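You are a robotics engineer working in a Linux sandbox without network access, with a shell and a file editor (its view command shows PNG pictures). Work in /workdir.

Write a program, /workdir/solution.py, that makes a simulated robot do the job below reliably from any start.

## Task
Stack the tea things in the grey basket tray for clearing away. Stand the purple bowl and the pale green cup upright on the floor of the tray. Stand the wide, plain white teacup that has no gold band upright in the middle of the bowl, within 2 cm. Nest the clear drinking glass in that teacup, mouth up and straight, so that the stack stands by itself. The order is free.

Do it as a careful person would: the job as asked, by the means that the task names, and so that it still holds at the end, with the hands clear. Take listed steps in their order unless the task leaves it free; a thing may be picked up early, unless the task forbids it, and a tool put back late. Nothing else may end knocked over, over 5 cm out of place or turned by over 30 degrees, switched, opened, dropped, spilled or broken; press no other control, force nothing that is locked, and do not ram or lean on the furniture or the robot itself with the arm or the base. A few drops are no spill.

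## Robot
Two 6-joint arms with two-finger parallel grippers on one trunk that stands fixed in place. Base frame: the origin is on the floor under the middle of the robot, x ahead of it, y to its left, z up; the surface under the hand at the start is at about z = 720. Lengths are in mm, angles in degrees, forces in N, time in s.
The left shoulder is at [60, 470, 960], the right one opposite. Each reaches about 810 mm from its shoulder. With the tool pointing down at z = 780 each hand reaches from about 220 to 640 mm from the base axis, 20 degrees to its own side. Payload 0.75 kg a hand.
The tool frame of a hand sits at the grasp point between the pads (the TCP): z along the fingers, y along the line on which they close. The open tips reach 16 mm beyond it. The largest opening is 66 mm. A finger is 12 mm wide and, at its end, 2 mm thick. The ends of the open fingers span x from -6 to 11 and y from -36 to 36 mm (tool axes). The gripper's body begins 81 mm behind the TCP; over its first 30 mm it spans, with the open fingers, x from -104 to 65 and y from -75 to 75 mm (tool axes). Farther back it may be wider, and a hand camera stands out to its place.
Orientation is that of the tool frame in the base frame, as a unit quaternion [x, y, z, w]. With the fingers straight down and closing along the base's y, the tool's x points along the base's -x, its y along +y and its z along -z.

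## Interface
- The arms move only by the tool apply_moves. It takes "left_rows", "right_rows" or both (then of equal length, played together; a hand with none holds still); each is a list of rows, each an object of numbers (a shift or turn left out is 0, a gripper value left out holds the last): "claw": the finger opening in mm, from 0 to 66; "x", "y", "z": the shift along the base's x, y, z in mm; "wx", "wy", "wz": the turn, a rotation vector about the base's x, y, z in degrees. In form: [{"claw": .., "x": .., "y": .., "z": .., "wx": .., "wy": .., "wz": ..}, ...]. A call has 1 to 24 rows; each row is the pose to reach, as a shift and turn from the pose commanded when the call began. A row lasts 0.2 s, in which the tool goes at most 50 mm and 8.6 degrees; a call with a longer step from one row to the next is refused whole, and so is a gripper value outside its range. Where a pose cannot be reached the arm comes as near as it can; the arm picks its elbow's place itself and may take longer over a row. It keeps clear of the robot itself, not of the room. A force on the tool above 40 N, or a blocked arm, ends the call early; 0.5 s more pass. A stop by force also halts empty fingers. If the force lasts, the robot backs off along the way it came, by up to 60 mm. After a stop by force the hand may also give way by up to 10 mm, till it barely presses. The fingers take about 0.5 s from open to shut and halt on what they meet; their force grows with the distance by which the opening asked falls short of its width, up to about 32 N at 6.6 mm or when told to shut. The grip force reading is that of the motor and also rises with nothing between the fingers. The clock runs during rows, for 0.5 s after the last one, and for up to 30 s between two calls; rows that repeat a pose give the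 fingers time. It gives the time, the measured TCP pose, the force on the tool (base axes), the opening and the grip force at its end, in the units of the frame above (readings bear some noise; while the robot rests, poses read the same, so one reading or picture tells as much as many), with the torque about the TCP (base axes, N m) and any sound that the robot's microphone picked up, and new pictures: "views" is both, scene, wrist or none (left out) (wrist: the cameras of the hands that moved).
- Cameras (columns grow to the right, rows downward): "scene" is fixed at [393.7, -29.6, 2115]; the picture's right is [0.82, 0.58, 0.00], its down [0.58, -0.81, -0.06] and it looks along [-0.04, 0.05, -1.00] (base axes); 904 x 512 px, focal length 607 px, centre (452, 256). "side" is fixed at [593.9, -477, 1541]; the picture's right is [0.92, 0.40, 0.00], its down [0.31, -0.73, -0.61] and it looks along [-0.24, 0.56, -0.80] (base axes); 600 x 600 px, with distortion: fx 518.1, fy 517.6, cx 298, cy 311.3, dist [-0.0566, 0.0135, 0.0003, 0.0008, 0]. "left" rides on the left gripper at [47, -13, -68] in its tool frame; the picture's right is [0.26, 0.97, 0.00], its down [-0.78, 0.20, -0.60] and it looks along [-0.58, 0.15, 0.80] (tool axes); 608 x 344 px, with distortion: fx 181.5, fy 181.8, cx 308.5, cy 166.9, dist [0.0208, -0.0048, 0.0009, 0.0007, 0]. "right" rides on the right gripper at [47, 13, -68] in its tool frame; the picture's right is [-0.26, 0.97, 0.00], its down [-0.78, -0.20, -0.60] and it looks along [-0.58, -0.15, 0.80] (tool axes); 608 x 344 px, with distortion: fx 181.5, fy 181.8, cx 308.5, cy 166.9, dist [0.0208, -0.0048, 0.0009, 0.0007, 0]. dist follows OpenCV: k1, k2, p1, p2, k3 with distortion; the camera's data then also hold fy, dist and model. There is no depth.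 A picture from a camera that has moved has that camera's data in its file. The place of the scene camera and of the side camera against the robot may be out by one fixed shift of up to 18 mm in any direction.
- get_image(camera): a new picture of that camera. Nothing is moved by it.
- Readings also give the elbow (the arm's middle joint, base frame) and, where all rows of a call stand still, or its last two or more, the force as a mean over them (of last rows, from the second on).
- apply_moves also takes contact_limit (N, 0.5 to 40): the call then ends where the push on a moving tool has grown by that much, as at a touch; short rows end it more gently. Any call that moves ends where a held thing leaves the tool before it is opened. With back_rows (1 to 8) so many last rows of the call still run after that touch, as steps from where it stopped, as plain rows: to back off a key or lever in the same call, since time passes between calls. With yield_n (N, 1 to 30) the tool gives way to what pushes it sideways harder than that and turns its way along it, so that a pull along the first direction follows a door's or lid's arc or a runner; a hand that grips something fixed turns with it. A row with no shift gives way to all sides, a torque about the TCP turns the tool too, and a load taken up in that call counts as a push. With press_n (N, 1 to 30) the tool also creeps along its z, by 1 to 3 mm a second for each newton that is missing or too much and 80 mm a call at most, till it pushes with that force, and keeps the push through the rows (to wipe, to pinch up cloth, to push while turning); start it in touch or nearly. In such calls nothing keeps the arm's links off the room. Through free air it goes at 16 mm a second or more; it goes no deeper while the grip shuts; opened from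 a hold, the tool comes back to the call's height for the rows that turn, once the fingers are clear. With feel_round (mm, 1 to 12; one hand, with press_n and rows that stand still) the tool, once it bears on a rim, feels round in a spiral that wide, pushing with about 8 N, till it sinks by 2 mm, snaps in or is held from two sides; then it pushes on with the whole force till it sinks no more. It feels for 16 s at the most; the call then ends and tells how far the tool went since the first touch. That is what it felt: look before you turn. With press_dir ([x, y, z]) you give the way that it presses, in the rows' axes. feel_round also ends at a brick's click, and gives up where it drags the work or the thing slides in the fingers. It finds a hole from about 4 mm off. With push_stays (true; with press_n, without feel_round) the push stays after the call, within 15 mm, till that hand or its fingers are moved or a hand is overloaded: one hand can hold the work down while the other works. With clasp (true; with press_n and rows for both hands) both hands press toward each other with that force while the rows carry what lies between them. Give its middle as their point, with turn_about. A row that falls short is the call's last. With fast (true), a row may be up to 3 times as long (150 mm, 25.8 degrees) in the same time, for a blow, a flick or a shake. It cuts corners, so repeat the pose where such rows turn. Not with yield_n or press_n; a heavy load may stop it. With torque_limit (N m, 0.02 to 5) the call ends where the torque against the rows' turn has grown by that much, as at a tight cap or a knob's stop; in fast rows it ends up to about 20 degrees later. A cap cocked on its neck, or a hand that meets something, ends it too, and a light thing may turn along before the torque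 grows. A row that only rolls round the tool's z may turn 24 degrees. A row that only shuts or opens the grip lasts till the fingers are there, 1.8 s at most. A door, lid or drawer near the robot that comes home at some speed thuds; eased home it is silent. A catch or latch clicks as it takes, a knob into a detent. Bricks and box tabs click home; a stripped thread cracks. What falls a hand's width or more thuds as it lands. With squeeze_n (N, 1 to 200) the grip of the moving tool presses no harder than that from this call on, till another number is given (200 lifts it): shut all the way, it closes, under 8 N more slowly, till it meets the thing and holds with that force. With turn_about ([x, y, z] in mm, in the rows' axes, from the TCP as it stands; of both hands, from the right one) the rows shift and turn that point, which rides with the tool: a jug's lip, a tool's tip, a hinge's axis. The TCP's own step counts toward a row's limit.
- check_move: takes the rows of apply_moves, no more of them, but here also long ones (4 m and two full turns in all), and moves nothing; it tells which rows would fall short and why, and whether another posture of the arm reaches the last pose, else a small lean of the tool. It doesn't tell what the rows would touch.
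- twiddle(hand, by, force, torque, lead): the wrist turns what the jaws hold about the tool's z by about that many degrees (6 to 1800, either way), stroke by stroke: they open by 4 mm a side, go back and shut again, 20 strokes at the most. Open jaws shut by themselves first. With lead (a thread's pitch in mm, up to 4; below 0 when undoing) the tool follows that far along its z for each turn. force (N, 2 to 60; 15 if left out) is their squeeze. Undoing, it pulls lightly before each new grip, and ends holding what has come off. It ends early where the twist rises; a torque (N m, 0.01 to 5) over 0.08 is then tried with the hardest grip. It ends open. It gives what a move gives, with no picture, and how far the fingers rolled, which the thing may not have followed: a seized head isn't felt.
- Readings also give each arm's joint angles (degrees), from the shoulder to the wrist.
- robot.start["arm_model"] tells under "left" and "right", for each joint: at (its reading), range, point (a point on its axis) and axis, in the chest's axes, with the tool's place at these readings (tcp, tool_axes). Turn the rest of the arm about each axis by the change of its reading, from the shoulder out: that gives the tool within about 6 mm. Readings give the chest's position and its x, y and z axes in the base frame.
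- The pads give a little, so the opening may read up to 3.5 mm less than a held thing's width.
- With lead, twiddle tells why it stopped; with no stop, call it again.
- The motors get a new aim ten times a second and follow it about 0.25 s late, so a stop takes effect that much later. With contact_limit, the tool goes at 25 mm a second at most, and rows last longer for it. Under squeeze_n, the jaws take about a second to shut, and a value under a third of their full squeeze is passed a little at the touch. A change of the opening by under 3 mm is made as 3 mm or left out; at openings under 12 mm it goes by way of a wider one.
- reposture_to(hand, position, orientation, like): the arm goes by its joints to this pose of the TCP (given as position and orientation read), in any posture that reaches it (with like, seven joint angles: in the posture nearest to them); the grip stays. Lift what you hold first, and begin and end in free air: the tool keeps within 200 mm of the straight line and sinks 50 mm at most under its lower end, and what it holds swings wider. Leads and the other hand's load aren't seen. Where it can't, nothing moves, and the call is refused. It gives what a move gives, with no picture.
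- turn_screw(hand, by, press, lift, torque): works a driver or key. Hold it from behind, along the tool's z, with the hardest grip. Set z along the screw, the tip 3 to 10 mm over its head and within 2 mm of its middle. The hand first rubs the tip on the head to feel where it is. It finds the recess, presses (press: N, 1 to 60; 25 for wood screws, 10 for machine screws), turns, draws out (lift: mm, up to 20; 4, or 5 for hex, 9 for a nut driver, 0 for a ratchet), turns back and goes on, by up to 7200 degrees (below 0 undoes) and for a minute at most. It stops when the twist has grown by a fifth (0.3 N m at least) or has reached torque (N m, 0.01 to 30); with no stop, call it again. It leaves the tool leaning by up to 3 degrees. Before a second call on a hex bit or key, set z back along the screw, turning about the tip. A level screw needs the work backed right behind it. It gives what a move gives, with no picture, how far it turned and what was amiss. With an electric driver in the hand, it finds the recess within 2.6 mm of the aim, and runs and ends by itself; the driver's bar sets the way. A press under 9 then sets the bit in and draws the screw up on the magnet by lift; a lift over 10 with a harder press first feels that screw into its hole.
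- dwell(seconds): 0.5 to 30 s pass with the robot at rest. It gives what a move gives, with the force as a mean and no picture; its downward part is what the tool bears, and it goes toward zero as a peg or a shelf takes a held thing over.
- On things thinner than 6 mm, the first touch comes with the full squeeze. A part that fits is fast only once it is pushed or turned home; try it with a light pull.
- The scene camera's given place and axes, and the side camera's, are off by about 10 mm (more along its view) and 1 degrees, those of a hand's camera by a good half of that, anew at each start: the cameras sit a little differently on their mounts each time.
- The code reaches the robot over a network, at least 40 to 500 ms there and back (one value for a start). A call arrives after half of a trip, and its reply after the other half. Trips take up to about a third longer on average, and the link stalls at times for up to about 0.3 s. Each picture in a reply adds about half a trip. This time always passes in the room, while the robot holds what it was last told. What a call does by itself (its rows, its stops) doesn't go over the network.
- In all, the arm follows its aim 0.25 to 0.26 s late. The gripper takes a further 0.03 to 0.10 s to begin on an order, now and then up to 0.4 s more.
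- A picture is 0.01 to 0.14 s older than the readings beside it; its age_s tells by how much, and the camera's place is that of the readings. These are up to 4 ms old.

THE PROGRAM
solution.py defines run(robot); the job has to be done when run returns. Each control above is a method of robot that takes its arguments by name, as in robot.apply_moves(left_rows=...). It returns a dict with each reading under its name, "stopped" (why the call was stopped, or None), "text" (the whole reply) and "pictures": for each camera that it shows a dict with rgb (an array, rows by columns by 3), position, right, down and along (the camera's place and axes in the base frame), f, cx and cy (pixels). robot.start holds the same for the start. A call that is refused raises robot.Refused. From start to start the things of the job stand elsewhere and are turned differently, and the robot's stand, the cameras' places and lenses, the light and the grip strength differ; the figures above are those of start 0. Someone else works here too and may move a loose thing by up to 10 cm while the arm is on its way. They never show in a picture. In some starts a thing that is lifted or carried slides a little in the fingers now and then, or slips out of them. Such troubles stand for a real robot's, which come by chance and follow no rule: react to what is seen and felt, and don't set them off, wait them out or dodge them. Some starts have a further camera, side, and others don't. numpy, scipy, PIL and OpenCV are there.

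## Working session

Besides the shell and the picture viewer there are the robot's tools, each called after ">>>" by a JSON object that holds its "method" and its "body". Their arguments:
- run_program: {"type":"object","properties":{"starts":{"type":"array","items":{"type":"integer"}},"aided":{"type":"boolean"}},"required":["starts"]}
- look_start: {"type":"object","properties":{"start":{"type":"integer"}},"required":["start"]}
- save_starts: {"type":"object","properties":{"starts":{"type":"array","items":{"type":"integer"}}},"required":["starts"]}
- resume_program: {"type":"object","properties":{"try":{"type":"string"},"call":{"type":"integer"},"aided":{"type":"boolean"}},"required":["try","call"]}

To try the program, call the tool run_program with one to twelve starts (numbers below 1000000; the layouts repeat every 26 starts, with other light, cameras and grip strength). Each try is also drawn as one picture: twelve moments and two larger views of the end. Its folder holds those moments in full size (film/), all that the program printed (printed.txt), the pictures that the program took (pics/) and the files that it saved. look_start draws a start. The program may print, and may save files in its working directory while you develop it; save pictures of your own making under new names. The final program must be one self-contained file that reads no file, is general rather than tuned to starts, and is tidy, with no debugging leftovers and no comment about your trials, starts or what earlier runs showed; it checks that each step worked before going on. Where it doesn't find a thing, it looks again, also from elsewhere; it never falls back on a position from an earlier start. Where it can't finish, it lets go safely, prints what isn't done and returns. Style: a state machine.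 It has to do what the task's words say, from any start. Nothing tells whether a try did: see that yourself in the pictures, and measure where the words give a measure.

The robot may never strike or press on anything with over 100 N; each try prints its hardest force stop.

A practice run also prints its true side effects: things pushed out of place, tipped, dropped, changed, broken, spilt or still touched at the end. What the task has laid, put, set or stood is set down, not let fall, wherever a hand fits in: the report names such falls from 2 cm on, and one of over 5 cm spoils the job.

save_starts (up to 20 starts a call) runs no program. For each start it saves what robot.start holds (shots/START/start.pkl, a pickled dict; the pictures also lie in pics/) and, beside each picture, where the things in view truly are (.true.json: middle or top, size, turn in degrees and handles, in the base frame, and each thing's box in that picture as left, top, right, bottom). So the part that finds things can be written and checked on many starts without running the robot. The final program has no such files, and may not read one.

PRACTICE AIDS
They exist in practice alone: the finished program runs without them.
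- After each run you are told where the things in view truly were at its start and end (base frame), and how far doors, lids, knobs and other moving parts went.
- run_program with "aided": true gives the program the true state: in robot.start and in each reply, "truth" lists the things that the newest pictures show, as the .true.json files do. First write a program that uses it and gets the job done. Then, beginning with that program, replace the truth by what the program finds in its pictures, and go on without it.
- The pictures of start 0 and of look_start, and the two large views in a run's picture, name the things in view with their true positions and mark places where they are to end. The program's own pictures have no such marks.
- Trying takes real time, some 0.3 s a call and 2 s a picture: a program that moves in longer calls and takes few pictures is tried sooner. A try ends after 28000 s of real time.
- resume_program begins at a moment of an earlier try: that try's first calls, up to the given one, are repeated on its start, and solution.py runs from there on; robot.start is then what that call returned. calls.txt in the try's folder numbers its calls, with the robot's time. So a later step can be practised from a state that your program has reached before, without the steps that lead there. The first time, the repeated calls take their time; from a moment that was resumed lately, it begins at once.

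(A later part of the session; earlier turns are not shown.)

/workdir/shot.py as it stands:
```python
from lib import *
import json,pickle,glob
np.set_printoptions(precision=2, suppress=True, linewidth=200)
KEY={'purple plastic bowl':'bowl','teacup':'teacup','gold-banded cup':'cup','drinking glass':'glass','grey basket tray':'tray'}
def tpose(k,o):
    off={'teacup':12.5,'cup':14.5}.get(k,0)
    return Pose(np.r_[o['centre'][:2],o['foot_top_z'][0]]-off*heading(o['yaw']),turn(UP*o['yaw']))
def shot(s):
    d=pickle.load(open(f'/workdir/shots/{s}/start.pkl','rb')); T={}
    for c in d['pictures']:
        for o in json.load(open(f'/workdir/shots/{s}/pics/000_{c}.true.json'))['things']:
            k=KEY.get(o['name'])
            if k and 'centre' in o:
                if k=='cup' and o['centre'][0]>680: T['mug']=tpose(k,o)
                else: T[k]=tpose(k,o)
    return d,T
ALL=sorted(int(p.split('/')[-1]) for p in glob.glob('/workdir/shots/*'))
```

```bash
cd /workdir && ls && wc -l src/*.py && cat mk.py && cat e7.py
```

```text
ba.py
cands.pkl
cap.py
devtools.py
e1.py
e2.py
e3.py
e4.py
e5.py
e6.py
e7.py
ed.py
exp_head.py
f1.py
f2.py
f3.py
f3a.txt
f3b.txt
fing.pkl
fitdev.py
g1.py
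g2.py
g3.py
geo.py
gr.py
hs.py
keys.txt
kin.py
lg.py
lg2.py
lib.py
mk.py
mkkeys.py
mks.sh
mont.py
noside.py
old
ov.py
pics
replay.py
runs
shot.py
shots
sl.py
snap.py
solution.py
src
st.py
stage.py
stage_t.py
stageplan.py
start0
t1.py
t10.py
t11.py
t12.py
t2.py
t3.py
t4.py
t5.py
t6.py
t7.py
t8.py
t9.py
tv.py
v
views.pkl
views2.pkl
x1.py
  174 src/p1_geometry.py
  104 src/p2_shapes.py
  301 src/p3_vision.py
   88 src/p4_scan.py
  166 src/p5_arm.py
  247 src/p6_world.py
  143 src/p7_plan.py
  330 src/p8_job.py
 1553 total
import sys,glob
src=''.join(open(f).read() for f in sorted(glob.glob('/workdir/src/p*.py')))
extra=''.join(open(f).read() for f in sys.argv[1:])
open('/workdir/lib.py','w').write(src)
open('/workdir/solution.py','w').write(src+extra)
# planner check over a range of tray places
from shot import *
import time,sys
d,T=shot(int(sys.argv[1]) if len(sys.argv)>1 else 1)
class R: start=d
for tray in [(376,-15,-94),(413,-83,82),(440,0,-90),(448,-22,-79),(467,-19,-91),(490,20,-80),(505,0,-100),(500,-80,-90),(460,50,-90)]:
    w=World(R)
    for k in SHAPES: w.put(k,T[k])
    w.put('tray',Pose([*tray[:2],720],turn(UP*tray[2]))); out=[]
    for name,base in BASES.items():
        t=time.process_time(); spot=spot_for(w,name,base)
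        try: arm,grip=plan_taking(w,name,base,spot)
        except Trouble as e: out.append('%s FAIL'%name); break
        c,yaw=plan_placing(w,arm,name,base,spot,grip); g=goal_pose(w,base,spot,yaw,grip)
        room=w.room((g@grip).out(hand_points(CLAW_TO_LEAVE[name])),name)
        out.append('%s %s%s p%d az%.0f c%.1f r%.0f e%.0f/%.0f %.0fs'%(name,arm.name[0],spot[:2].astype(int) if base=='tray' else '',round(np.arcsin(grip.R[2,0])/RAD),bearing(grip.p),c,room,arm.joints_for(g@grip)[2],arm.joints_for(above(g@grip))[2],time.process_time()-t))
        w.put(name,g)
    print(tray,' | '.join(out))
```

```bash
cd /workdir && cat src/p1_geometry.py src/p2*.py
```

```text
"""Stack the tea things in the tray.

Each vessel is found by its rim, fitted to the pictures' edges, pinched by its wall and set down under
the eye of the hand's camera. The same fits tell how far the arms' readings and the cameras are out.
Lengths are in mm and angles in degrees.
"""
from functools import lru_cache
from itertools import product

import cv2
import numpy as np
from scipy.ndimage import map_coordinates, maximum_filter
from scipy.spatial.distance import cdist
from scipy.spatial.transform import Rotation

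RAD = np.pi / 180
UP = np.array([0.0, 0.0, 1.0])
DOWN = np.diag([-1.0, 1.0, -1.0])
TABLE_Z = 720.0
CLEAR_Z = 885.0
HANDS = {"left": 1, "right": -1}


class Trouble(Exception):
    """A step has not worked."""


# ---------------------------------------------------------------- geometry

def turn(vector):
    """Rotation matrix of a rotation vector in degrees."""
    return cv2.Rodrigues(np.asarray(vector, float) * RAD)[0]


def turn_of(matrix):
    return Rotation.from_matrix(matrix).as_rotvec(degrees=True)


def unit(v):
    return v / (np.linalg.norm(v, axis=-1, keepdims=True) + 1e-12)


def heading(degrees):
    return np.array([np.cos(degrees * RAD), np.sin(degrees * RAD), 0.0])


def bearing(v):
    return np.arctan2(v[1], v[0]) / RAD


def wrap(degrees):
    return (degrees + 180.0) % 360.0 - 180.0


def between(a, b, count):
    share = np.linspace(0, 1, count).reshape((-1,) + (1,) * np.ndim(a))
    return a + share * (b - a)


def squared(matrix):
    """The rotation nearest to a matrix of rounded axes."""
    u, _, vt = np.linalg.svd(matrix)
    return u @ vt


class Pose:
    """A rigid placement: p is its origin, the columns of R are its axes."""

    def __init__(self, p, R=None):
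        self.p = np.array(p, float)
        self.R = np.eye(3) if R is None else np.array(R, float)

    @classmethod
    def of(cls, numbers):
        """From x, y, z, lean about x, lean about y and yaw."""
        return cls(numbers[:3], turn([numbers[3], numbers[4], 0]) @ turn(UP * numbers[5]))

    def numbers(self):
        return np.r_[self.p, self.lean()[:2], bearing(self.upright().R[:, 0])]

    def rates(self):
        """The shift and the turn that go with each of this pose's numbers, as columns."""
        numbers = self.numbers()
        return np.transpose([self.error_to(Pose.of(numbers + step / 10)) * 10 for step in np.eye(6)])

    def lean(self):
        """The rotation vector that takes the vertical to this pose's z."""
        return unit(np.cross(UP, self.R[:, 2])) * np.arccos(np.clip(self.R[2, 2], -1, 1)) / RAD

    def tilt(self):
        return np.linalg.norm(self.lean())

    def upright(self):
        return Pose(self.p, turn(-self.lean()) @ self.R)

    def __matmul__(self, other):
        return Pose(self.p + self.R @ other.p, self.R @ other.R)

    def inverse(self):
        return Pose(-self.R.T @ self.p, self.R.T)

    def out(self, points):
        return points @ self.R.T + self.p

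    def into(self, points):
        return (points - self.p) @ self.R

    def shifted(self, shift):
        return Pose(self.p + shift, self.R)

    def at_height(self, z):
        return Pose([self.p[0], self.p[1], z], self.R)

    def error_to(self, other):
        """The shift and the turn that take this pose to another."""
        return np.r_[other.p - self.p, turn_of(other.R @ self.R.T)]


class Chain:
    """The kinematics of one arm, from the robot's own arm model."""

    def __init__(self, model, chest):
        self.used = [i for i, axis in enumerate(model["axis"]) if np.linalg.norm(axis) > 0.5]
        self.at = np.array(model["at"])[self.used]
        self.range = np.array(model["range"])[self.used]
        self.points = chest.out(np.array(model["point"])[self.used])
        self.axes = unit(np.array(model["axis"])[self.used]) @ chest.R.T
        self.tool = chest @ Pose(model["tcp"], squared(np.array(model["tool_axes"]).T))
        self.shoulder, elbow, wrist = self.points[[1, 2, 4]]
        self.reach = np.linalg.norm(elbow - self.shoulder) + np.linalg.norm(wrist - elbow)
        self.wrist = self.tool.into(wrist)

    def forward(self, joints):
        """The tool's pose, and its shift and turn for each degree of each joint."""
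        R, t, points, axes = np.eye(3), np.zeros(3), [], []
        for point, axis, angle in zip(self.points, self.axes, joints - self.at):
            points.append(R @ point + t)
            axes.append(R @ axis)
            step = turn(axis * angle)
            t, R = t + R @ (point - step @ point), R @ step
        tool = Pose(t, R) @ self.tool
        return tool, np.hstack([np.cross(axes, tool.p - points) * RAD, axes]).T

    def inverse(self, pose):
        """The joints that reach a pose with the elbow up, or None."""
        if np.linalg.norm(pose.out(self.wrist) - self.shoulder) > self.reach:
            return None
        joints = self.at.copy()
        for free in (5, 6):
            for _ in range(25):
                tool, jacobian = self.forward(joints)
                error = tool.error_to(pose)
                if free == 5:
                    error[3:] = np.cross(tool.R[:, 2], pose.R[:, 2]) / RAD
                    jacobian[3:] -= np.outer(tool.R[:, 2], tool.R[:, 2] @ jacobian[3:])
                if np.abs(error).max() < (1.0 if free == 5 else 0.02):
                    break
                step = np.linalg.lstsq(jacobian[:, :free], error, rcond=1e-4)[0]
                joints[:free] += step * min(1.0, 30 / np.abs(step).max())
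            else:
                return None
            if free == 5:
                joints[5] += turn_of(pose.R @ tool.R.T) @ self.forward(joints)[1][3:, 5]
        return wrap(joints)

    def follow(self, joints, poses):
        """The joints along a way of poses that starts near the given joints."""
        track = []
        for pose in poses:
            for _ in range(2):
                tool, jacobian = self.forward(joints)
                joints = joints + np.clip(np.linalg.lstsq(jacobian, tool.error_to(pose), rcond=1e-3)[0], -15, 15)
            track.append(joints)
        return np.array(track)


# ------------------------------------------------------------------ shapes

class Shape:
    """An open vessel: rings of (radius, height) from the rim down, round a point or a rectangle.

    seat: how high over its foot a thing stands in it. handle: how far its handle reaches along its x.
    pinch: the radius and the lean of its wall at the rim, and how deep the fingers take it.
    looks: the lowest and highest contrast to what is round it, greenness and blueness.
    lying: its tilt when it has fallen over.
    """

    STEPS = 72

    def __init__(self, label, rings, seat=0, core=(0, 0), handle=0, flange=0, channel="light",
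                 pinch=None, looks=None, lying=None):
        self.label, self.seat, self.handle, self.flange = label, seat, handle, flange
        self.channel, self.pinch, self.looks, self.lying = channel, pinch, looks, lying
        self.rings, self.core = np.array(rings, float), np.array(core, float)
        self.radius, self.height = self.rings[0]
        self.clear = channel == "clear"
        self.least_support = 0.42 if self.clear else 0.5
        self.points = np.vstack([self.ring(*ring) for ring in self.rings])
        corners = self.rings - [1.5, 0]
        if flange:
            corners = np.insert(corners, 1, corners[0] - [flange, 0], 0)
        self.profile = between(corners[:-1], corners[1:], 24).reshape(-1, 2)
        arc = np.linspace(-100, 100, 14 if handle else 0) * RAD
        self.handle_points = np.c_[self.radius + (handle - self.radius - 3) * np.cos(arc), 0 * arc,
                                   self.height - 24 + 18 * np.sin(arc)]

    def ring(self, radius, height, steps=STEPS):
        angles = (np.arange(steps) + 0.5) * 2 * np.pi / steps
        spokes = np.c_[np.cos(angles), np.sin(angles)]
        return np.c_[spokes * radius + np.sign(spokes) * self.core, np.full(steps, height)]

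    def spread(self, points):
        """How far points in the shape's own frame lie from its axis or core; below 0 within the core."""
        beyond = np.abs(points[..., :2]) - self.core
        return np.linalg.norm(np.maximum(beyond, 0), axis=-1) + np.minimum(beyond.max(-1), 0)

    def radius_at(self, height):
        return np.interp(height, self.rings[::-1, 1], self.rings[::-1, 0])

    def gap(self, points, wall=True):
        """The least room between points in the shape's own frame and its wall or handle."""
        near = points[(points[:, 2] < self.height + 20) & (self.spread(points) < self.radius + 50)]
        gaps = [20.0]
        if len(near) and wall:
            gaps.append(cdist(np.c_[self.spread(near), near[:, 2]], self.profile).min() - 1.5)
        if len(near) and self.handle:
            gaps.append(cdist(near, self.handle_points).min() - 5)
        return min(gaps)

    def grip(self, azimuth, flip, pitch, share):
        """The tool's pose in the shape's own frame with the wall between the fingers, by a share of the depth."""
        radius, lean, depth = self.pinch
        spoke = heading(azimuth)
        axes = turn(np.cross(UP, spoke) * lean) @ turn(UP * (azimuth - 90 * flip)) @ DOWN @ turn([0, pitch, 0])
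        down_wall = -(UP + spoke * np.tan(lean * RAD)) * depth * share
        return Pose(spoke * radius + UP * self.height + down_wall, axes) @ Pose([-FINGER_MIDDLE, 0, 0])


SHAPES = {
    "tray": Shape("grey tray", [(39, 67.5), (23, 3)], seat=3, core=(97, 137.3)),
    "bowl": Shape("purple bowl", [(88, 78), (62.8, 0)], seat=4, flange=7, channel="purple",
                  pinch=(82.4, 17, 18), looks=[(-9, 9), (-9, -0.1), (0.3, 9)]),
    "teacup": Shape("white teacup", [(44, 61), (41.6, 40), (38.8, 25), (30.4, 12), (22.6, 0)], seat=10,
                    handle=69, lying=58, pinch=(42, 8, 16), looks=[(0, 9), (-0.1, 0.05), (-0.2, 0.15)]),
    "cup": Shape("pale green cup", [(33.7, 69.5), (31.6, 8), (24.6, 0)], handle=62, lying=88,
                 pinch=(31.7, 1, 18), looks=[(-0.2, 9), (0.05, 0.2), (-0.35, 0)]),
    "glass": Shape("drinking glass", [(35.8, 107.7), (27.3, 0)], channel="clear", lying=85,
                   pinch=(34, 4.5, 22), looks=[(-0.8, 0.4), (-0.15, 0.15), (-0.3, 0.3)]),
}

# One finger, as x, distance outward from its pad, and z: its two convex parts and its tip's outline.
FINGER = [
    np.array([(7, 0, 16), (7, 3, 16), (-2, 0, 16), (-2, 3, 16),
              (19, 4, -38), (19, 25, -38), (-21, 4, -38), (-21, 22, -38)], float),
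    np.array([(20, 4, -36), (20, 24, -36), (27, 6, -48), (27, 27, -48), (22, 7, -62), (22, 27, -62),
              (-21, 4, -38), (-30, 7, -62), (-30, 27, -62)], float),
]
FINGER_TIP = np.array([(14.4, 18.5, -20), (7.1, 3.2, 16), (7.1, 0, 16), (-2.2, 0, 16), (-15.2, 3.5, -20)])
FINGER_MIDDLE = 2.4
HAND_CAMERA = np.array([47.0, 0.0, -68.0])


def on_finger(points, opening, side):
    return (points + [0, opening / 2, 0]) * [1, side, 1]


def hull_points(corners):
    first, second = np.triu_indices(len(corners), 1)
    return between(corners[first], corners[second], 10).reshape(-1, 3)


@lru_cache(maxsize=None)
def hand_points(opening):
    """Points all over the fingers, the camera and the front of the gripper's body."""
    camera = np.array([(x, y, -55) for x in (30, 70) for y in (-35, 35)], float)
    body = np.array([(x, y, -81) for x in (-104, 65) for y in (-75, 75)], float)
    fingers = [on_finger(hull_points(part), opening, side) for part in FINGER for side in (-1, 1)]
    return np.vstack(fingers + [hull_points(camera), hull_points(body)])
```

```bash
cd /workdir && cat src/p3*.py src/p4*.py
```

```text
# ------------------------------------------------------------------ vision

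class Belief:
    """One Gaussian over named blocks of unknowns: mounts, joint offsets and the things' poses."""

    def __init__(self):
        self.mean, self.cov, self.slot = np.zeros(0), np.zeros((0, 0)), {}

    def __getitem__(self, name):
        return self.mean[self.slot[name]]

    def set(self, name, mean, sigma):
        if name not in self.slot:
            self.slot[name] = slice(len(self.mean), len(self.mean) + len(sigma))
            self.mean = np.pad(self.mean, (0, len(sigma)))
            self.cov = np.pad(self.cov, (0, len(sigma)))
        slot = self.slot[name]
        self.mean[slot] = mean
        self.cov[slot, :] = self.cov[:, slot] = 0
        self.loosen(name, sigma)

    def loosen(self, name, sigma):
        """Add doubt: one sigma for each unknown, or a matrix whose columns are independent errors."""
        root = np.diag(sigma) if np.ndim(sigma) == 1 else sigma
        self.cov[self.slot[name], self.slot[name]] += root @ root.T

    def save(self):
        return self.mean.copy(), self.cov.copy()

    def restore(self, saved):
        self.mean, self.cov = saved[0].copy(), saved[1].copy()


class View:
    """One picture and the camera that took it."""

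    def __init__(self, name, picture):
        self.name = name
        rgb = picture["rgb"].astype(np.float32)
        self.size = np.array(rgb.shape[1::-1])
        self.focal = np.array([picture["f"], picture.get("fy", picture["f"])])
        self.centre = np.array([picture["cx"], picture["cy"]])
        self.dist = np.array(picture.get("dist", np.zeros(5)), float)
        axes = np.array([picture["right"], picture["down"], picture["along"]], float).T
        self.given = self.pose = Pose(picture["position"], squared(axes))
        self.hidden = np.zeros(rgb.shape[:2], np.uint8)
        self.rgb = cv2.GaussianBlur(rgb, (0, 0), 0.7)
        light, purple = self.rgb.mean(2), self.rgb[..., 2] - self.rgb[..., 1]
        self.channels = {"light": self.rgb[..., 1], "purple": purple + 0.15 * light, "dark": -light,
                         "clear": 100 * np.log(light + 20)}

    def place(self, belief):
        """Put the camera where the belief has it; gives its shift and turn for each unknown."""
        error = belief[self.name]
        self.pose = Pose(self.given.p + error[:3], turn(error[3:]) @ self.given.R)
        jacobian = np.zeros((6, len(belief.mean)))
        jacobian[:, belief.slot[self.name]] = np.eye(6)
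        return jacobian

    def project(self, points):
        local = self.pose.into(points)
        flat = local[..., :2] / np.maximum(local[..., 2:], 1e-3)
        x, y = flat[..., 0], flat[..., 1]
        k1, k2, p1, p2, _ = self.dist
        r2 = np.minimum(x * x + y * y, 5.0)
        gain = 1 + k1 * r2 + k2 * r2 * r2
        bent = np.stack([x * gain + 2 * p1 * x * y + p2 * (r2 + 2 * x * x),
                         y * gain + 2 * p2 * x * y + p1 * (r2 + 2 * y * y)], -1)
        return np.clip(bent * self.focal + self.centre, -9000, 9000)

    def shows(self, pixels):
        inside = ((pixels > 3) & (pixels < self.size - 4)).all(-1)
        index = np.where(inside[..., None], pixels + 0.5, 0).astype(int)
        return inside & (self.hidden[index[..., 1], index[..., 0]] == 0)

    def sample(self, image, pixels):
        return map_coordinates(image, [pixels[..., 1], pixels[..., 0]], order=1, mode="nearest")

    def scale(self, point):
        """Pixels for each mm at a point."""
        return self.focal[0] / np.linalg.norm(point - self.pose.p)

    def overlooks(self, points):
        """Which points the camera looks down on steeply enough to make out a rim."""
        rays = self.pose.p - points
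        return np.linalg.norm(rays[..., :2], axis=-1) < 1.45 * rays[..., 2]

    def colours(self, points):
        """The logarithms of the colours at those of the points that are in view, darkest first."""
        pixels = self.project(points)
        columns, rows = (pixels[self.shows(pixels)] + 0.5).astype(int).T
        colours = np.log(self.rgb[rows, columns] + 5)
        return colours[np.argsort(colours.sum(1))]


class HandView(View):
    """A picture from a hand's camera, whose place follows from the arm's joints."""

    def __init__(self, arm, picture):
        super().__init__(arm.name, picture)
        self.arm, self.joints, self.opening = arm, arm.joints(), arm.opening()
        self.mount = arm.chain.forward(self.joints)[0].inverse() @ self.given

    def place(self, belief):
        self.tool, moves = self.arm.true_pose(self.joints)
        error = belief[self.name + " mount"]
        self.pose = self.tool @ Pose(self.mount.p + error[:3], turn(error[3:]) @ self.mount.R)
        lever = lever_arm(self.pose.p - self.tool.p)
        jacobian = np.zeros((6, len(belief.mean)))
        jacobian[:, belief.slot[self.name + " joints"]] = lever @ moves
        jacobian[:, belief.slot[self.name + " play"]] = lever
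        jacobian[:, belief.slot[self.name + " mount"]] = np.kron(np.eye(2), self.tool.R)
        return jacobian

    def finger_points(self, points, side):
        return self.tool.out(on_finger(points, self.opening, side))

    def hide_fingers(self, margin):
        self.hidden[:] = 0
        for side in (-1, 1):
            for part in FINGER:
                pixels = self.project(self.finger_points(hull_points(part), side)).astype(np.int32)
                cv2.fillConvexPoly(self.hidden, cv2.convexHull(pixels), 1)
        self.hidden = cv2.dilate(self.hidden, np.ones((2 * margin + 1,) * 2, np.uint8))


def lever_arm(offset):
    """What a body's shift and turn at one point come to at a point that lies offset from it."""
    lever = np.eye(6)
    lever[:3, 3:] = np.cross(np.eye(3), offset).T * RAD
    return lever


class Edges:
    """Points on a model's outline as one camera should see them, with their outward normals."""

    SPACING = 4.0

    def __init__(self, view, channel, starts, ends, keep=None, reach=np.inf):
        self.view, self.channel, self.reach = view, channel, reach
        counts = np.maximum(1, np.linalg.norm(ends - starts, axis=1).astype(int))
        segment = np.repeat(np.arange(len(counts)), counts)
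        share = np.concatenate([(np.arange(n) + 0.5) / n for n in counts])
        along = (ends - starts)[segment]
        points = starts[segment] + along * share[:, None]
        pixels = view.project(points)
        strides = np.minimum(np.linalg.norm(np.diff(pixels, axis=0), axis=1), self.SPACING)
        chosen = np.r_[True, np.diff(np.r_[0, np.cumsum(strides)] // self.SPACING) > 0]
        chosen &= view.shows(pixels)
        if keep is not None and chosen.any():
            chosen[chosen] = keep(points[chosen])
        self.points, self.pixels = points[chosen], pixels[chosen]
        self.tangents = unit(view.project(self.points + 0.2 * unit(along[chosen])) - self.pixels)
        self.normals = np.c_[-self.tangents[:, 1], self.tangents[:, 0]]
        self.slopes = np.stack([view.project(self.points + 0.1 * step) - self.pixels
                                for step in np.eye(3)], -1) * 10

    def flow(self, centre):
        """Each point's way in the picture for a shift of the model and a turn about a centre."""
        turning = np.cross((self.points - centre)[:, None], self.slopes) * RAD
        return np.concatenate([self.slopes, turning], -1)

    def find(self, reach):
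        """For each point the best falling edge along its normal: offset in pixels and strength.

        In the clear channel an edge may fall or rise.
        """
        reach = min(reach, self.reach)
        steps = np.arange(-reach - 1.5, reach + 1.6, 0.5)
        pixels = self.pixels[:, None] + self.normals[:, None] * steps[:, None]
        image = self.view.channels[self.channel]
        values = sum(self.view.sample(image, pixels + self.tangents[:, None] * aside)
                     for aside in (-1.5, 0, 1.5)) / 3
        fall, steps = (values[:, :-4] - values[:, 4:]) / 2, steps[3:-3]
        if self.channel == "clear":
            fall = np.abs(fall)
        before, here, after = fall[:, :-2], fall[:, 1:-1], fall[:, 2:]
        peaks = np.where((here >= before) & (here > after), here, 0)
        best = np.argmax(np.sqrt(np.maximum(peaks, 0)) * np.exp(-0.6 * (steps / reach) ** 2), 1)
        rows = np.arange(len(best))
        before, here, after = before[rows, best], here[rows, best], after[rows, best]
        finer = 0.25 * (after - before) / np.maximum(2 * here - before - after, 1e-3)
        return steps[best] + np.clip(finer, -0.5, 0.5), peaks[rows, best]


def blocked(eye, points, shape, pose, margin=2.5):
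    """Which of the points the wall of another vessel hides from the eye."""
    eye, points = pose.into(eye), pose.into(points)
    low = np.clip(points[:, 2], 0, None)
    heights = between(np.full(len(points), shape.height + margin), low, 6)
    rays = eye + (points - eye) * ((heights - eye[2]) / (points[:, 2] - eye[2]))[..., None]
    gaps = shape.spread(rays) - shape.radius_at(heights)
    return (low < shape.height + margin) & (gaps.min(0) < margin) & (gaps.max(0) > -margin)


def outline(view, channel, shape, pose, others):
    """The silhouette of a vessel, without what other vessels hide and without its handle.

    A clear vessel shows both edges of its rim all round as well; they are sought close by, to tell them apart.
    """
    points = pose.out(shape.points)
    depth = np.maximum(view.pose.p[2] - points[:, 2:], 1.0)
    plan = 1000 * (points[:, :2] - view.pose.p[:2]) / depth
    first = cv2.convexHull(plan.astype(np.float32), returnPoints=False)[:, 0]
    second = np.roll(first, -1)
    wanted = np.ones(len(first), bool)
    if shape.flange:
        wanted = first // shape.STEPS == second // shape.STEPS
    rims = []
    if shape.clear:
        wanted = np.maximum(first, second) >= shape.STEPS
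        rims = [pose.out(shape.ring(shape.radius - wall, shape.height)) for wall in (0, 2.5)]
    starts = np.vstack([points[first[wanted]]] + rims)
    ends = np.vstack([points[second[wanted]]] + [np.roll(rim, -1, 0) for rim in rims])

    def keep(candidates):
        seen = np.ones(len(candidates), bool)
        for other in others:
            seen &= ~blocked(view.pose.p, candidates, *other)
        if shape.handle:
            gaps = cdist(view.project(candidates), view.project(pose.out(shape.handle_points))).min(1)
            seen &= gaps > 6 * view.scale(pose.p)
        return seen

    return Edges(view, channel, starts, ends, keep, 3 if shape.clear else np.inf)


class Sighting:
    """What one fit made of one model: its points in view, and the share that lie on an edge."""

    def __init__(self, edges):
        offsets, strengths = edges.find(3)
        self.count = len(offsets)
        self.support = np.mean((np.abs(offsets) < 1.3) & (strengths > 3)) if self.count else 0.0

    def good(self, support):
        return self.count >= 12 and self.support >= support


def fit(belief, models, noise=1.5):
    """Move the belief till the models lie on the picture's edges; gives a Sighting for each.

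    models() gives, for the belief as it stands, a dict of (edges, flow), flow being each point's way
    in the picture for each unknown.
    """
    prior, information = belief.mean.copy(), np.linalg.inv(belief.cov)
    search(belief, models, prior, information)
    for reach in (7, 5, 3, 2, 2):
        normal, pull = information.copy(), information @ (prior - belief.mean)
        for edges, flow in models().values():
            offsets, strengths = edges.find(reach)
            rows = np.einsum("nk,nkj->nj", edges.normals, flow)
            weights = np.clip(strengths / 6 - 0.3, 0, 1) / (1 + (offsets / (0.3 * reach)) ** 2) / noise ** 2
            normal += rows.T @ (rows * weights[:, None])
            pull += rows.T @ (weights * offsets)
        belief.mean += np.linalg.solve(normal, pull)
    cov = np.linalg.inv(normal)
    belief.cov = (cov + cov.T) / 2
    return {name: Sighting(edges) for name, (edges, _) in models().items()}


def search(belief, models, prior, information):
    """Draw guesses from the belief, ever closer round the best one, to land near the right edges."""
    random = np.random.default_rng(0)
    root = np.linalg.cholesky(belief.cov)
    scale = 1.2
    while True:
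        parts = [(edges, flow[::3] @ root) for edges, flow in models().values() if len(flow)]
        if not parts:
            return
        doubt = scale * max(np.median(np.linalg.norm(flow, axis=(1, 2))) for _, flow in parts)
        if doubt < 1.8:
            return
        flows = np.vstack([flow.reshape(-1, len(prior)) for _, flow in parts])
        _, sizes, ways = np.linalg.svd(flows, full_matrices=False)
        ways = ways[sizes > 1e-2 * sizes[0]]
        draws = scale * random.standard_normal((1500, len(ways))) @ ways
        draws[0] = 0
        off = belief.mean - prior + draws @ root.T
        score = -0.5 * np.einsum("ki,ki->k", off @ information, off)
        blur = float(np.clip(doubt / 5, 1.2, 5))
        for edges, flow in parts:
            pixels = edges.pixels[::3] + np.einsum("nij,kj->kni", flow, draws, optimize=True)
            score += edge_evidence(edges.view, edges.channel, pixels, edges.normals[::3], blur).sum(1)
        belief.mean += root @ draws[np.argmax(score)]
        scale *= 0.55


def edge_evidence(view, channel, pixels, normals, blur):
    """From -1 to 1, how much the picture has an edge across each normal within about blur pixels."""
    image = view.channels[channel]
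    if channel != "clear":
        smooth, step = cv2.GaussianBlur(image, (0, 0), blur), normals * blur
        return np.clip((view.sample(smooth, pixels - step) - view.sample(smooth, pixels + step)) / 25, -0.3, 1)
    down, right = np.gradient(image)
    doubled = (right + 1j * down) ** 2 / (right ** 2 + down ** 2 + 16)
    wanted = (normals[:, 0] + 1j * normals[:, 1]) ** 2
    return 1.5 * sum(view.sample(cv2.GaussianBlur(part(doubled), (0, 0), 0.7 * blur), pixels) * part(wanted)
                     for part in (np.real, np.imag))


# --------------------------------------------------------- table-wide scan

PITCH = 2.5
GRID = np.stack(np.meshgrid(np.arange(150, 860, PITCH), np.arange(-620, 620, PITCH), indexing="ij"), -1)


def plan_edges(view, z):
    """A picture laid flat on the level z: its edges as doubled angles, and where it shows anything."""
    level = np.dstack([GRID, np.full(GRID.shape[:2], z)])
    pixels = view.project(level).astype(np.float32)
    plan = cv2.remap(np.log(view.rgb + 15), pixels, None, cv2.INTER_LINEAR)
    slope = np.gradient(plan, axis=0) + 1j * np.gradient(plan, axis=1)
    field = (slope ** 2).mean(2) / ((np.abs(slope) ** 2).mean(2) + 0.04 ** 2)
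    shown = view.shows(pixels) & view.overlooks(level)
    return field * shown, shown


def rim_stencil(shape, yaw):
    """The edges that a vessel's rim should make in such a plan."""
    cells = int((np.linalg.norm(shape.core) + shape.radius) / PITCH) + 3
    steps = np.arange(-cells, cells + 1) * PITCH
    own = (steps[:, None] + 1j * steps) * np.exp(-1j * yaw * RAD)
    spoke = (own.real - np.clip(own.real, -shape.core[0], shape.core[0])
             + 1j * (own.imag - np.clip(own.imag, -shape.core[1], shape.core[1])))
    weight = np.exp(-0.5 * ((np.abs(spoke) - shape.radius + 1) / 1.8) ** 2)
    return weight / weight.sum() * np.exp(2j * (np.angle(spoke) + yaw * RAD))


def correlate(image, stencil):
    return cv2.filter2D(image.astype(np.float32), -1, stencil, borderType=cv2.BORDER_CONSTANT)


def scan(views, shape, count):
    """The likeliest places of a vessel's rim over the whole table, as (score, pose)."""
    plans = [plan_edges(view, TABLE_Z + shape.height) for view in views]
    yaws = np.arange(0, 180, 3) if shape.core.any() else [0]
    scores = []
    for yaw in yaws:
        stencil = rim_stencil(shape, yaw)
        matches = [correlate(field.real, stencil.real) + correlate(field.imag, stencil.imag)
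                   for field, _ in plans]
        seen = correlate(sum(shown for _, shown in plans), np.abs(stencil))
        scores.append(sum(0.3 * match + 0.7 * maximum_filter(match, 3) for match in matches) / (seen + 0.3))
    best, turned = np.max(scores, 0), np.argmax(scores, 0)
    peaks = np.argwhere((best == maximum_filter(best, 13)) & (best > 0.1))
    peaks = sorted(map(tuple, peaks), key=lambda cell: -best[cell])[:count]
    return [(best[cell], Pose(np.r_[GRID[cell], TABLE_Z], turn(UP * yaws[turned[cell]]))) for cell in peaks]


def scan_fallen(views, shape, centre, others, count):
    """The likeliest poses of a vessel that lies on its side near a point, as (score, pose)."""
    shifts, found = np.array(list(product(range(-150, 151, 6), range(-150, 151, 6), [0])), float), []
    for way in range(0, 360, 12):
        axes = turn(heading(way) * shape.lying)
        points = shape.points @ axes.T
        pose = Pose(np.r_[centre[:2] - points[:, :2].mean(0), TABLE_Z - points[:, 2].min()], axes)
        spine = pose.out(between(UP * 10, UP * (shape.height - 10), 4)) + shifts[:, None]
        scores = np.zeros(len(shifts))
        for other, place in others:
            scores -= np.abs(other.spread(place.into(spine)) - other.radius_at(30)).min(1) < 20
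        for view in views:
            edges = outline(view, shape.channel, shape, pose, [])
            some = slice(None, None, len(edges.points) // 30 + 1)
            pixels = view.project(edges.points[some] + shifts[:, None])
            evidence = edge_evidence(view, shape.channel, pixels, edges.normals[some], 2) * view.shows(pixels)
            scores += evidence.sum(1) / (evidence.shape[1] + 3) / len(views)
        found.append((scores.max(), pose.shifted(shifts[np.argmax(scores)])))
    return sorted(found, key=lambda entry: -entry[0])[:count]


def with_handle(views, shape, pose):
    """A vessel's pose, spun about its axis to where a handle stands out light beside it."""
    options = [pose @ Pose(np.zeros(3), turn(UP * yaw)) for yaw in range(0, 360, 4)]
    points = np.array([option.out(shape.handle_points[1:-1]) for option in options])
    total, count = 0, 8
    for view in views:
        body = np.zeros_like(view.hidden)
        cv2.fillConvexPoly(body, cv2.convexHull(view.project(pose.out(shape.points)).astype(np.int32)), 1)
        pixels = view.project(points)
        aside = unit(np.gradient(pixels, axis=1))[..., ::-1] * [-1, 1] * 12 * view.scale(pose.p)
        rails = np.array([pixels, pixels - aside, pixels + aside])
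        free = view.shows(rails).all(0) & (view.sample(cv2.dilate(body, None), pixels) == 0)
        light = view.sample(view.channels["clear"], rails)
        total += (np.clip((light[0] - light[1:].max(0)) / 25, -0.3, 1) * free).sum(1)
        count += free.sum(1)
    return options[np.argmax(total / count - (points[..., 2].min(1) < TABLE_Z - 5))]
```

```bash
cd /workdir && cat src/p5*.py src/p6*.py
```

```text
# -------------------------------------------------------------------- arms

class Arm:
    """One arm. Its poses are true ones: the readings corrected by what the pictures have shown.

    A soft joint sags under the weight that it bears and trails by its friction, so commands lead by both.
    SAG and DRAG are in degrees for each mm by which a degree of the joint lifts the tool.
    """

    SAG = np.array([0, 0.17, 0.06, 0, 0, 0])
    DRAG = np.array([0, 0.115, 0, 0, 0, 0])
    FRICTION = np.array([0.18, 0.2, 0.43, 0.13, 0.2, 0.17])
    LONGEST_CALL = 21

    def __init__(self, world, name):
        self.world, self.belief, self.name = world, world.belief, name
        start = world.reply
        chest = Pose(start["chest position"], squared(np.array(start["chest axes"]).T))
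        self.chain = Chain(start["arm_model"][name], chest)
        self.rest = Pose([270, 450 * HANDS[name], 1040], DOWN)
        self.trend = np.zeros(6)

    def forget(self):
        self.belief.set(self.name + " joints", 0, [1.2, 0.8, 1, 3, 2.5, 3])
        self.belief.set(self.name + " mount", 0, [5, 5, 4, 0.5, 0.5, 0.3])
        self.forget_play()

    def forget_play(self):
        self.belief.set(self.name + " play", 0, [1, 1, 1, 0.2, 0.2, 0.2])

    def joints(self):
        return np.array(self.world.reply[self.name + "_joint angles"])[self.chain.used]

    def opening(self):
        return self.world.reply[self.name + "_grip_width"]

    def true_pose(self, joints):
        tool, moves = self.chain.forward(joints + self.belief[self.name + " joints"])
        play = self.belief[self.name + " play"]
        return Pose(tool.p + play[:3], turn(play[3:]) @ tool.R), moves

    def pose(self):
        return self.true_pose(self.joints())[0]

    def joints_for(self, pose):
        """The readings at which the tool is truly at the pose, or None."""
        play = self.belief[self.name + " play"]
        joints = self.chain.inverse(Pose(pose.p - play[:3], turn(-play[3:]) @ pose.R))
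        return None if joints is None else joints - self.belief[self.name + " joints"]

    def distance(self, points):
        """How far points lie from the shoulder, seen from above."""
        return np.linalg.norm((points - self.chain.shoulder)[..., :2], axis=-1)

    def strain(self, pose):
        """How awkward a pose is: near full stretch, folded tight, the wrist straight or the hand spun far."""
        joints = self.joints_for(pose)
        low, high = self.chain.range.T
        if joints is None or (joints < low + 8).any() or (joints > high - 8).any():
            return np.inf
        _, _, elbow, _, wrist, spin = joints
        if elbow < 32 or wrist < 15:
            return np.inf
        return (max(0, 60 - elbow, 2 * (elbow - 113), 35 - wrist) / 10) ** 2 + (spin / 130) ** 4

    def legs(self, pose, speed, about):
        """The joints along a move, in eased legs of one call each.

        A point that rides with the tool goes straight, unless that would stretch the arm out on the way.
        """
        now, goal = self.joints(), self.joints_for(pose)
        if goal is None:
            raise Trouble("a pose is out of the %s arm's reach" % self.name)
        here, moves = self.chain.forward(now)
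        start, end = here @ Pose(about), self.chain.forward(goal)[0] @ Pose(about)
        change = Pose(end.p - start.p, end.R @ start.R.T).numbers()
        spin = (goal - now)[[0, 5]] @ moves[5, [0, 5]]
        change[5] = spin + wrap(change[5] - spin)
        length = max(np.linalg.norm(change[:3]) / speed, np.linalg.norm(change[3:]) / min(6, speed / 2.5),
                     np.abs(goal - now)[3:5].sum() / 6)
        count = int(1.5 * length / self.LONGEST_CALL) + 1
        eased = np.linspace(0, 1, max(2, int(1.5 * length / count) + 1) + 1)
        eased -= 0.5 * np.sin(2 * np.pi * eased) / (2 * np.pi)
        shares = np.concatenate([(leg + eased) / count for leg in range(count)])
        steps = [Pose.of(change * share) for share in shares]
        way = [Pose(start.p + step.p, step.R @ start.R) @ Pose(-about) for step in steps]
        track = self.chain.follow(now, way)
        if track[:, 2].min() < min(now[2], goal[2], 38) - 4 or np.abs(track[-1] - goal).max() > 3:
            track = now + np.outer(shares, goal - now)
        return np.split(track, count)

    def command(self, joints):
        """The pose to command for the arm to stand at these readings, given each joint's last way."""
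        lift = self.chain.forward(joints)[1][2]
        lead = self.SAG * lift + self.trend * (self.FRICTION + self.DRAG * np.abs(lift))
        return self.chain.forward(joints + lead)[0]

    def move(self, pose, speed=30, claw=None, about=np.zeros(3)):
        """Go to a pose at about speed mm a row. Gives why the arm was stopped, or None."""
        for track in self.legs(pose, speed, about):
            start, steps = self.command(self.joints()), []
            moving = np.ptp(track, axis=0) > 0.12
            for row, joints in enumerate(track):
                ahead = track[min(row + 3, len(track) - 1)] - joints
                wanted = np.where(moving & (np.abs(ahead) > 0.02), np.sign(ahead), self.trend)
                self.trend += np.clip(wanted - self.trend, -0.7, 0.7) if row else wanted - self.trend
                steps.append(start.error_to(self.command(joints)))
            stopped = self.play(steps + steps[-1:], claw)
            if stopped:
                return stopped
        return None

    def play(self, steps, claw=None):
        rows = [dict(zip(("x", "y", "z", "wx", "wy", "wz"), map(float, step))) for step in steps]
        if claw is not None:
            rows = [dict(row, claw=float(claw)) for row in rows]
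        reply = self.world.robot.apply_moves(**{self.name + "_rows": rows})
        self.world.reply = self.world.robot.dwell(seconds=0.5) if reply["stopped"] else reply
        return reply["stopped"]

    def go(self, pose, speed=30, within=np.inf, **options):
        """Move through free air, then take up what the soft joints have left undone."""
        for _ in range(3):
            stopped = self.move(pose, speed, **options)
            if stopped:
                raise Trouble("the %s arm was stopped: %s" % (self.name, stopped))
            if self.miss(pose) < within:
                break

    def miss(self, pose):
        return np.linalg.norm(self.pose().error_to(pose) * [1, 1, 0.5, 1.5, 1.5, 0.5])

    def grip(self, claw):
        self.play([np.zeros(6)] * 3, claw)

    def withdraw(self, pose, speed):
        """Go to a pose, or as near to it as the arm gets without stretching out."""
        way = self.chain.shoulder - pose.out(self.chain.wrist)
        self.go(pose.shifted(unit(way) * max(0, np.linalg.norm(way) - 0.97 * self.chain.reach)), speed)

    def back_off(self, distance):
        self.withdraw(self.pose() @ Pose(-UP * distance), 8)

    def rise(self):
        if self.pose().p[2] < CLEAR_Z - 10:
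            self.withdraw(self.pose().at_height(CLEAR_Z), 20)

    def parked(self):
        return np.linalg.norm(self.pose().p - self.rest.p) < 60

    def park(self):
        if not self.parked():
            self.rise()
            self.go(self.rest)

    def lookout(self, point, height, spin=0, pitch=0):
        """A pose from which the hand's camera has a point in clear view from that far above."""
        way = bearing(point - self.chain.shoulder)
        axes = turn(UP * (way + spin * HANDS[self.name])) @ turn([0, pitch, 0]) @ DOWN
        gaze = axes @ [-0.33, 0, 0.94]
        pose = Pose(point + gaze * height / gaze[2] - axes @ HAND_CAMERA, axes)
        shifts = [heading(way) * distance for distance in np.arange(-200, 201, 20)]
        return min((pose.shifted(shift) for shift in shifts),
                   key=lambda option: self.strain(option) + (np.linalg.norm(option.p - pose.p) / 30) ** 2)


# ------------------------------------------------------------------- world

STANDING = np.array([0.3, 0.3, 0.3, 0.1, 0.1, 0.3])
STAND_CORNER = np.array([175.0, 850.0])
REACH = 690.0


def fallen(pose):
    return pose.tilt() > 25


class World:
    """Where the cameras, the hands and the things are, kept up to date from pictures.

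    homes: where each thing stood when it was first taken up. last_held: where the hand last had it.
    mistaken: where things were sought in vain. tried: where the fingers have set out to take a thing.
    """

    def __init__(self, robot):
        self.robot, self.reply, self.belief = robot, robot.start, Belief()
        self.fixed = [name for name in ("scene", "side") if name in robot.start["pictures"]]
        self.arms = {name: Arm(self, name) for name in HANDS}
        self.known, self.grey = set(), {}
        self.homes, self.last_held, self.mistaken, self.tried = {}, {}, [], []
        self.forget()

    def forget(self):
        self.known.clear()
        self.grey.clear()
        for name in self.fixed:
            self.belief.set(name, 0, [10, 10, 14, 0.8, 0.8, 0.8])
        for name in SHAPES:
            self.belief.set(name, 0, STANDING)
        for arm in self.arms.values():
            arm.forget()

    def pose(self, name):
        return Pose.of(self.belief[name])

    def put(self, name, pose, sigma=0):
        self.belief.set(name, pose.numbers(), np.maximum(STANDING, sigma))
        self.known.add(name)

    def loosen(self, name, distance):
        self.belief.loosen(name, np.array([1, 1, 0, 0, 0, 0.2]) * distance)

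    def put_found(self, name, pose):
        """Take a pose that a search has given; a thing that has been handled may have come to lean."""
        if fallen(pose):
            self.put(name, pose, [6, 6, 5, 10, 10, 0])
        else:
            self.put(name, pose, [4, 4, 2, 5, 5, 0] if name in self.last_held else [3, 3, 0, 0, 0, 1.5])

    def others(self, *names):
        return [(SHAPES[other], self.pose(other)) for other in sorted(self.known - set(names))]

    def inside(self, point, name):
        shape = SHAPES[name]
        return name in self.known and shape.spread(self.pose(name).into(point)) < shape.radius

    def view(self, camera):
        picture = self.robot.get_image(camera=camera)["pictures"][camera]
        if camera not in self.arms:
            view = View(camera, picture)
            view.place(self.belief)
            return view
        self.arms[camera].forget_play()
        view = HandView(self.arms[camera], picture)
        view.place(self.belief)
        view.hide_fingers(5)
        return view

    def edges(self, view, name):
        """A thing's outline; over the pale tray a pale cup may be lighter or darker than its ground."""
        shape, pose = SHAPES[name], self.pose(name)
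        channel = "clear" if shape.handle and self.inside(pose.p, "tray") else shape.channel
        return outline(view, channel, shape, pose, self.others(name))

    def refine(self, views, names, camera_free=True):
        """Fit the named things, and with them the cameras, to pictures. Gives a Sighting for each pair."""
        def models():
            parts = {}
            for view, name in product(views, names):
                camera, pose, edges = view.place(self.belief), self.pose(name), self.edges(view, name)
                flow = -edges.flow(view.pose.p) @ camera * camera_free
                telling = [1, 1, 1, 1, 1, SHAPES[name].core.any()]
                flow[..., self.belief.slot[name]] = edges.flow(pose.p) @ pose.rates() * telling
                parts[view, name] = edges, flow
            return parts

        return fit(self.belief, models)

    def observe(self, view, names):
        """Refine, leaving out each thing that does not lie on the edges. Gives the things confirmed."""
        names = [name for name in names if name in self.known]
        while names:
            saved = self.belief.save()
            sightings = self.refine([view], names)
            margins = {name: sighting.support - SHAPES[name].least_support
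                       for (_, name), sighting in sightings.items() if sighting.count}
            if min(margins.values(), default=0) >= 0:
                return {name for name in names if sightings[view, name].good(0)}
            self.belief.restore(saved)
            view.place(self.belief)
            names.remove(min(margins, key=margins.get))
        return set()

    def fit_fingers(self, view):
        """Find the hand camera's mount from where it sees its own open fingers."""
        def models():
            camera, parts = view.place(self.belief), {}
            mount = self.belief.slot[view.name + " mount"]
            for side in (-1, 1):
                corners = view.finger_points(FINGER_TIP[::side], side)
                edges = Edges(view, "dark", corners[:-1], corners[1:])
                flow = np.zeros((len(edges.points), 2, len(self.belief.mean)))
                flow[..., mount] = -edges.flow(view.pose.p) @ camera[:, mount]
                parts[side] = edges, flow
            return parts

        saved = self.belief.save()
        view.hidden[:] = 0
        found = all(sighting.good(0.35) for sighting in fit(self.belief, models, noise=3).values())
        if not found:
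            self.belief.restore(saved)
        view.place(self.belief)
        view.hide_fingers(5)
        return found

    def fit_held(self, view, name, held):
        """A thing's pose in the tool frame: the last known one, unless the picture shows that it has slid."""
        best = view.tool @ held
        self.put(name, best)
        support = Sighting(self.edges(view, name)).support
        slips = np.kron(np.eye(2), view.tool.R) * [3, 1, 4, 2, 6, 4]
        for slide in (0, 8, 16, 24):
            wanted = max(0.4, support) + 0.06 + slide / 150
            if wanted < 1:
                pose = view.tool @ held.shifted(UP * slide)
                self.put(name, pose)
                self.belief.loosen(name, np.linalg.solve(pose.rates(), lever_arm(pose.p - view.tool.p) @ slips))
                sighting = self.refine([view], [name], camera_free=False)[view, name]
                if sighting.good(wanted):
                    best, support = self.pose(name), sighting.support
        self.put(name, best)
        if support < 0.3:
            raise Trouble("the %s does not hang as it should" % SHAPES[name].label)
        return view.tool.inverse() @ best

    def note_grey(self, view):
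        """Take the tray's floor as this camera's grey."""
        floor = np.vstack([SHAPES["tray"].ring(-inset, 3) for inset in (10, 40, 70)])
        colours = view.colours(self.pose("tray").out(floor))
        if len(colours) > 50:
            self.grey.setdefault(view.name, np.median(colours[len(colours) // 2:], 0))

    def mismatch(self, name, pose, views):
        """How far the colours at a place are from those of the named thing."""
        shape, features = SHAPES[name], []
        mouth, surround = (np.vstack([shape.ring(shape.radius * share, shape.height, 40) for share in shares])
                           for shares in (np.linspace(0.6, 0.97, 6), (1.3, 1.6)))
        for view in views:
            within, without = view.colours(pose.out(mouth)), view.colours(pose.out(surround))
            within = within[within.max(1) < np.log(250)]
            if view.name in self.grey and len(within) > 80 and len(without) > 20:
                colour = np.median(within[len(within) // 2:], 0)
                red, green, blue = colour - self.grey[view.name]
                features.append([colour.mean() - np.median(without.mean(1)),
                                 green - (red + blue) / 2, blue - green])
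        if shape.looks is None or not features:
            return 0.0
        feature = np.median(features, 0)
        return np.abs(feature - np.clip(feature, *np.transpose(shape.looks))) @ [0.8, 8, 2]

    def misgiving(self, name, pose, views):
        """What speaks against a thing's being at a place.

        That is its colours, having been sought there in vain, and being far from where the hand had it.
        """
        in_vain = sum(np.linalg.norm(pose.p - place) < 15 for place in self.mistaken)
        way = np.linalg.norm(pose.p - self.last_held[name]) if name in self.last_held else 0
        return self.mismatch(name, pose, views) + 0.1 * in_vain + max(0, way - 200) / 500

    def rest(self, name, pose):
        """A pose found by its rim, stood on whatever is under it; None if another thing is there."""
        shape, z = SHAPES[name], TABLE_Z
        for other, place in self.others(name):
            if shape.core.any() or shape.radius > other.radius + other.core[0] + 5:
                continue
            spread = other.spread(place.into(pose.p))
            if other.seat and spread < other.radius - 0.8 * shape.rings[-1, 0]:
                z = max(z, place.p[2] + other.seat)
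            elif spread < other.radius + 0.6 * shape.radius:
                return None
        return pose.at_height(z)

    def try_guess(self, name, guess, views):
        """Fit a thing from a guess and keep nothing of it; gives how well it is borne out, and its pose."""
        saved, known = self.belief.save(), set(self.known)
        self.put_found(name, guess)
        views = [view for view in views if view.overlooks(guess.p)]
        sightings = self.refine(views, [name]).values()
        pose, self.known = self.pose(name), known
        self.belief.restore(saved)
        for view in views:
            view.place(self.belief)
        weights = np.minimum([sighting.count for sighting in sightings], 50)
        support = weights @ [sighting.support for sighting in sightings] / max(weights.sum() + 3, 28)
        return support - self.misgiving(name, pose, views) - 0.1 * fallen(guess), pose

    def guesses(self, name, views):
        """Where a thing may be: upright anywhere within reach, or, once handled, as last seen or fallen."""
        shape, ranked = SHAPES[name], []
        for score, pose in scan(views, shape, 10):
            pose = self.rest(name, pose)
            if pose is not None and min(arm.distance(pose.p) for arm in self.arms.values()) < REACH:
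                ranked.append((score - self.misgiving(name, pose, views), pose))
        ranked.sort(key=lambda entry: -entry[0])
        yield from (pose for score, pose in ranked[:3] if score > 0.2)
        if name in self.last_held:
            last = self.pose(name)
            stood = self.rest(name, last)
            if stood is not None and last.p[2] < stood.p[2] + 8:
                yield last
            if shape.lying:
                yield from (pose for _, pose in scan_fallen(views, shape, last.p, self.others(name), 5))

    def locate(self, name, views):
        """Search pictures for a thing. Where it is not found, all stays as it was."""
        shape, best = SHAPES[name], None
        wanted = shape.least_support + 0.05
        for guess in self.guesses(name, views):
            support, pose = self.try_guess(name, guess, views)
            if support > wanted:
                wanted, best = support, pose
            if wanted > shape.least_support + 0.3:
                break
        if best is not None:
            self.put_found(name, with_handle(views, shape, best) if shape.handle else best)
        return best is not None

    def room(self, points, *skipped):
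        """The least gap between points and the table, the robot's stand or any vessel but the skipped ones."""
        gaps = [shape.gap(pose.into(points)) for shape, pose in self.others(*skipped)]
        return min(gaps + [points[:, 2].min() - TABLE_Z, (points[:, ::2] - STAND_CORNER).max(1).min()])
```

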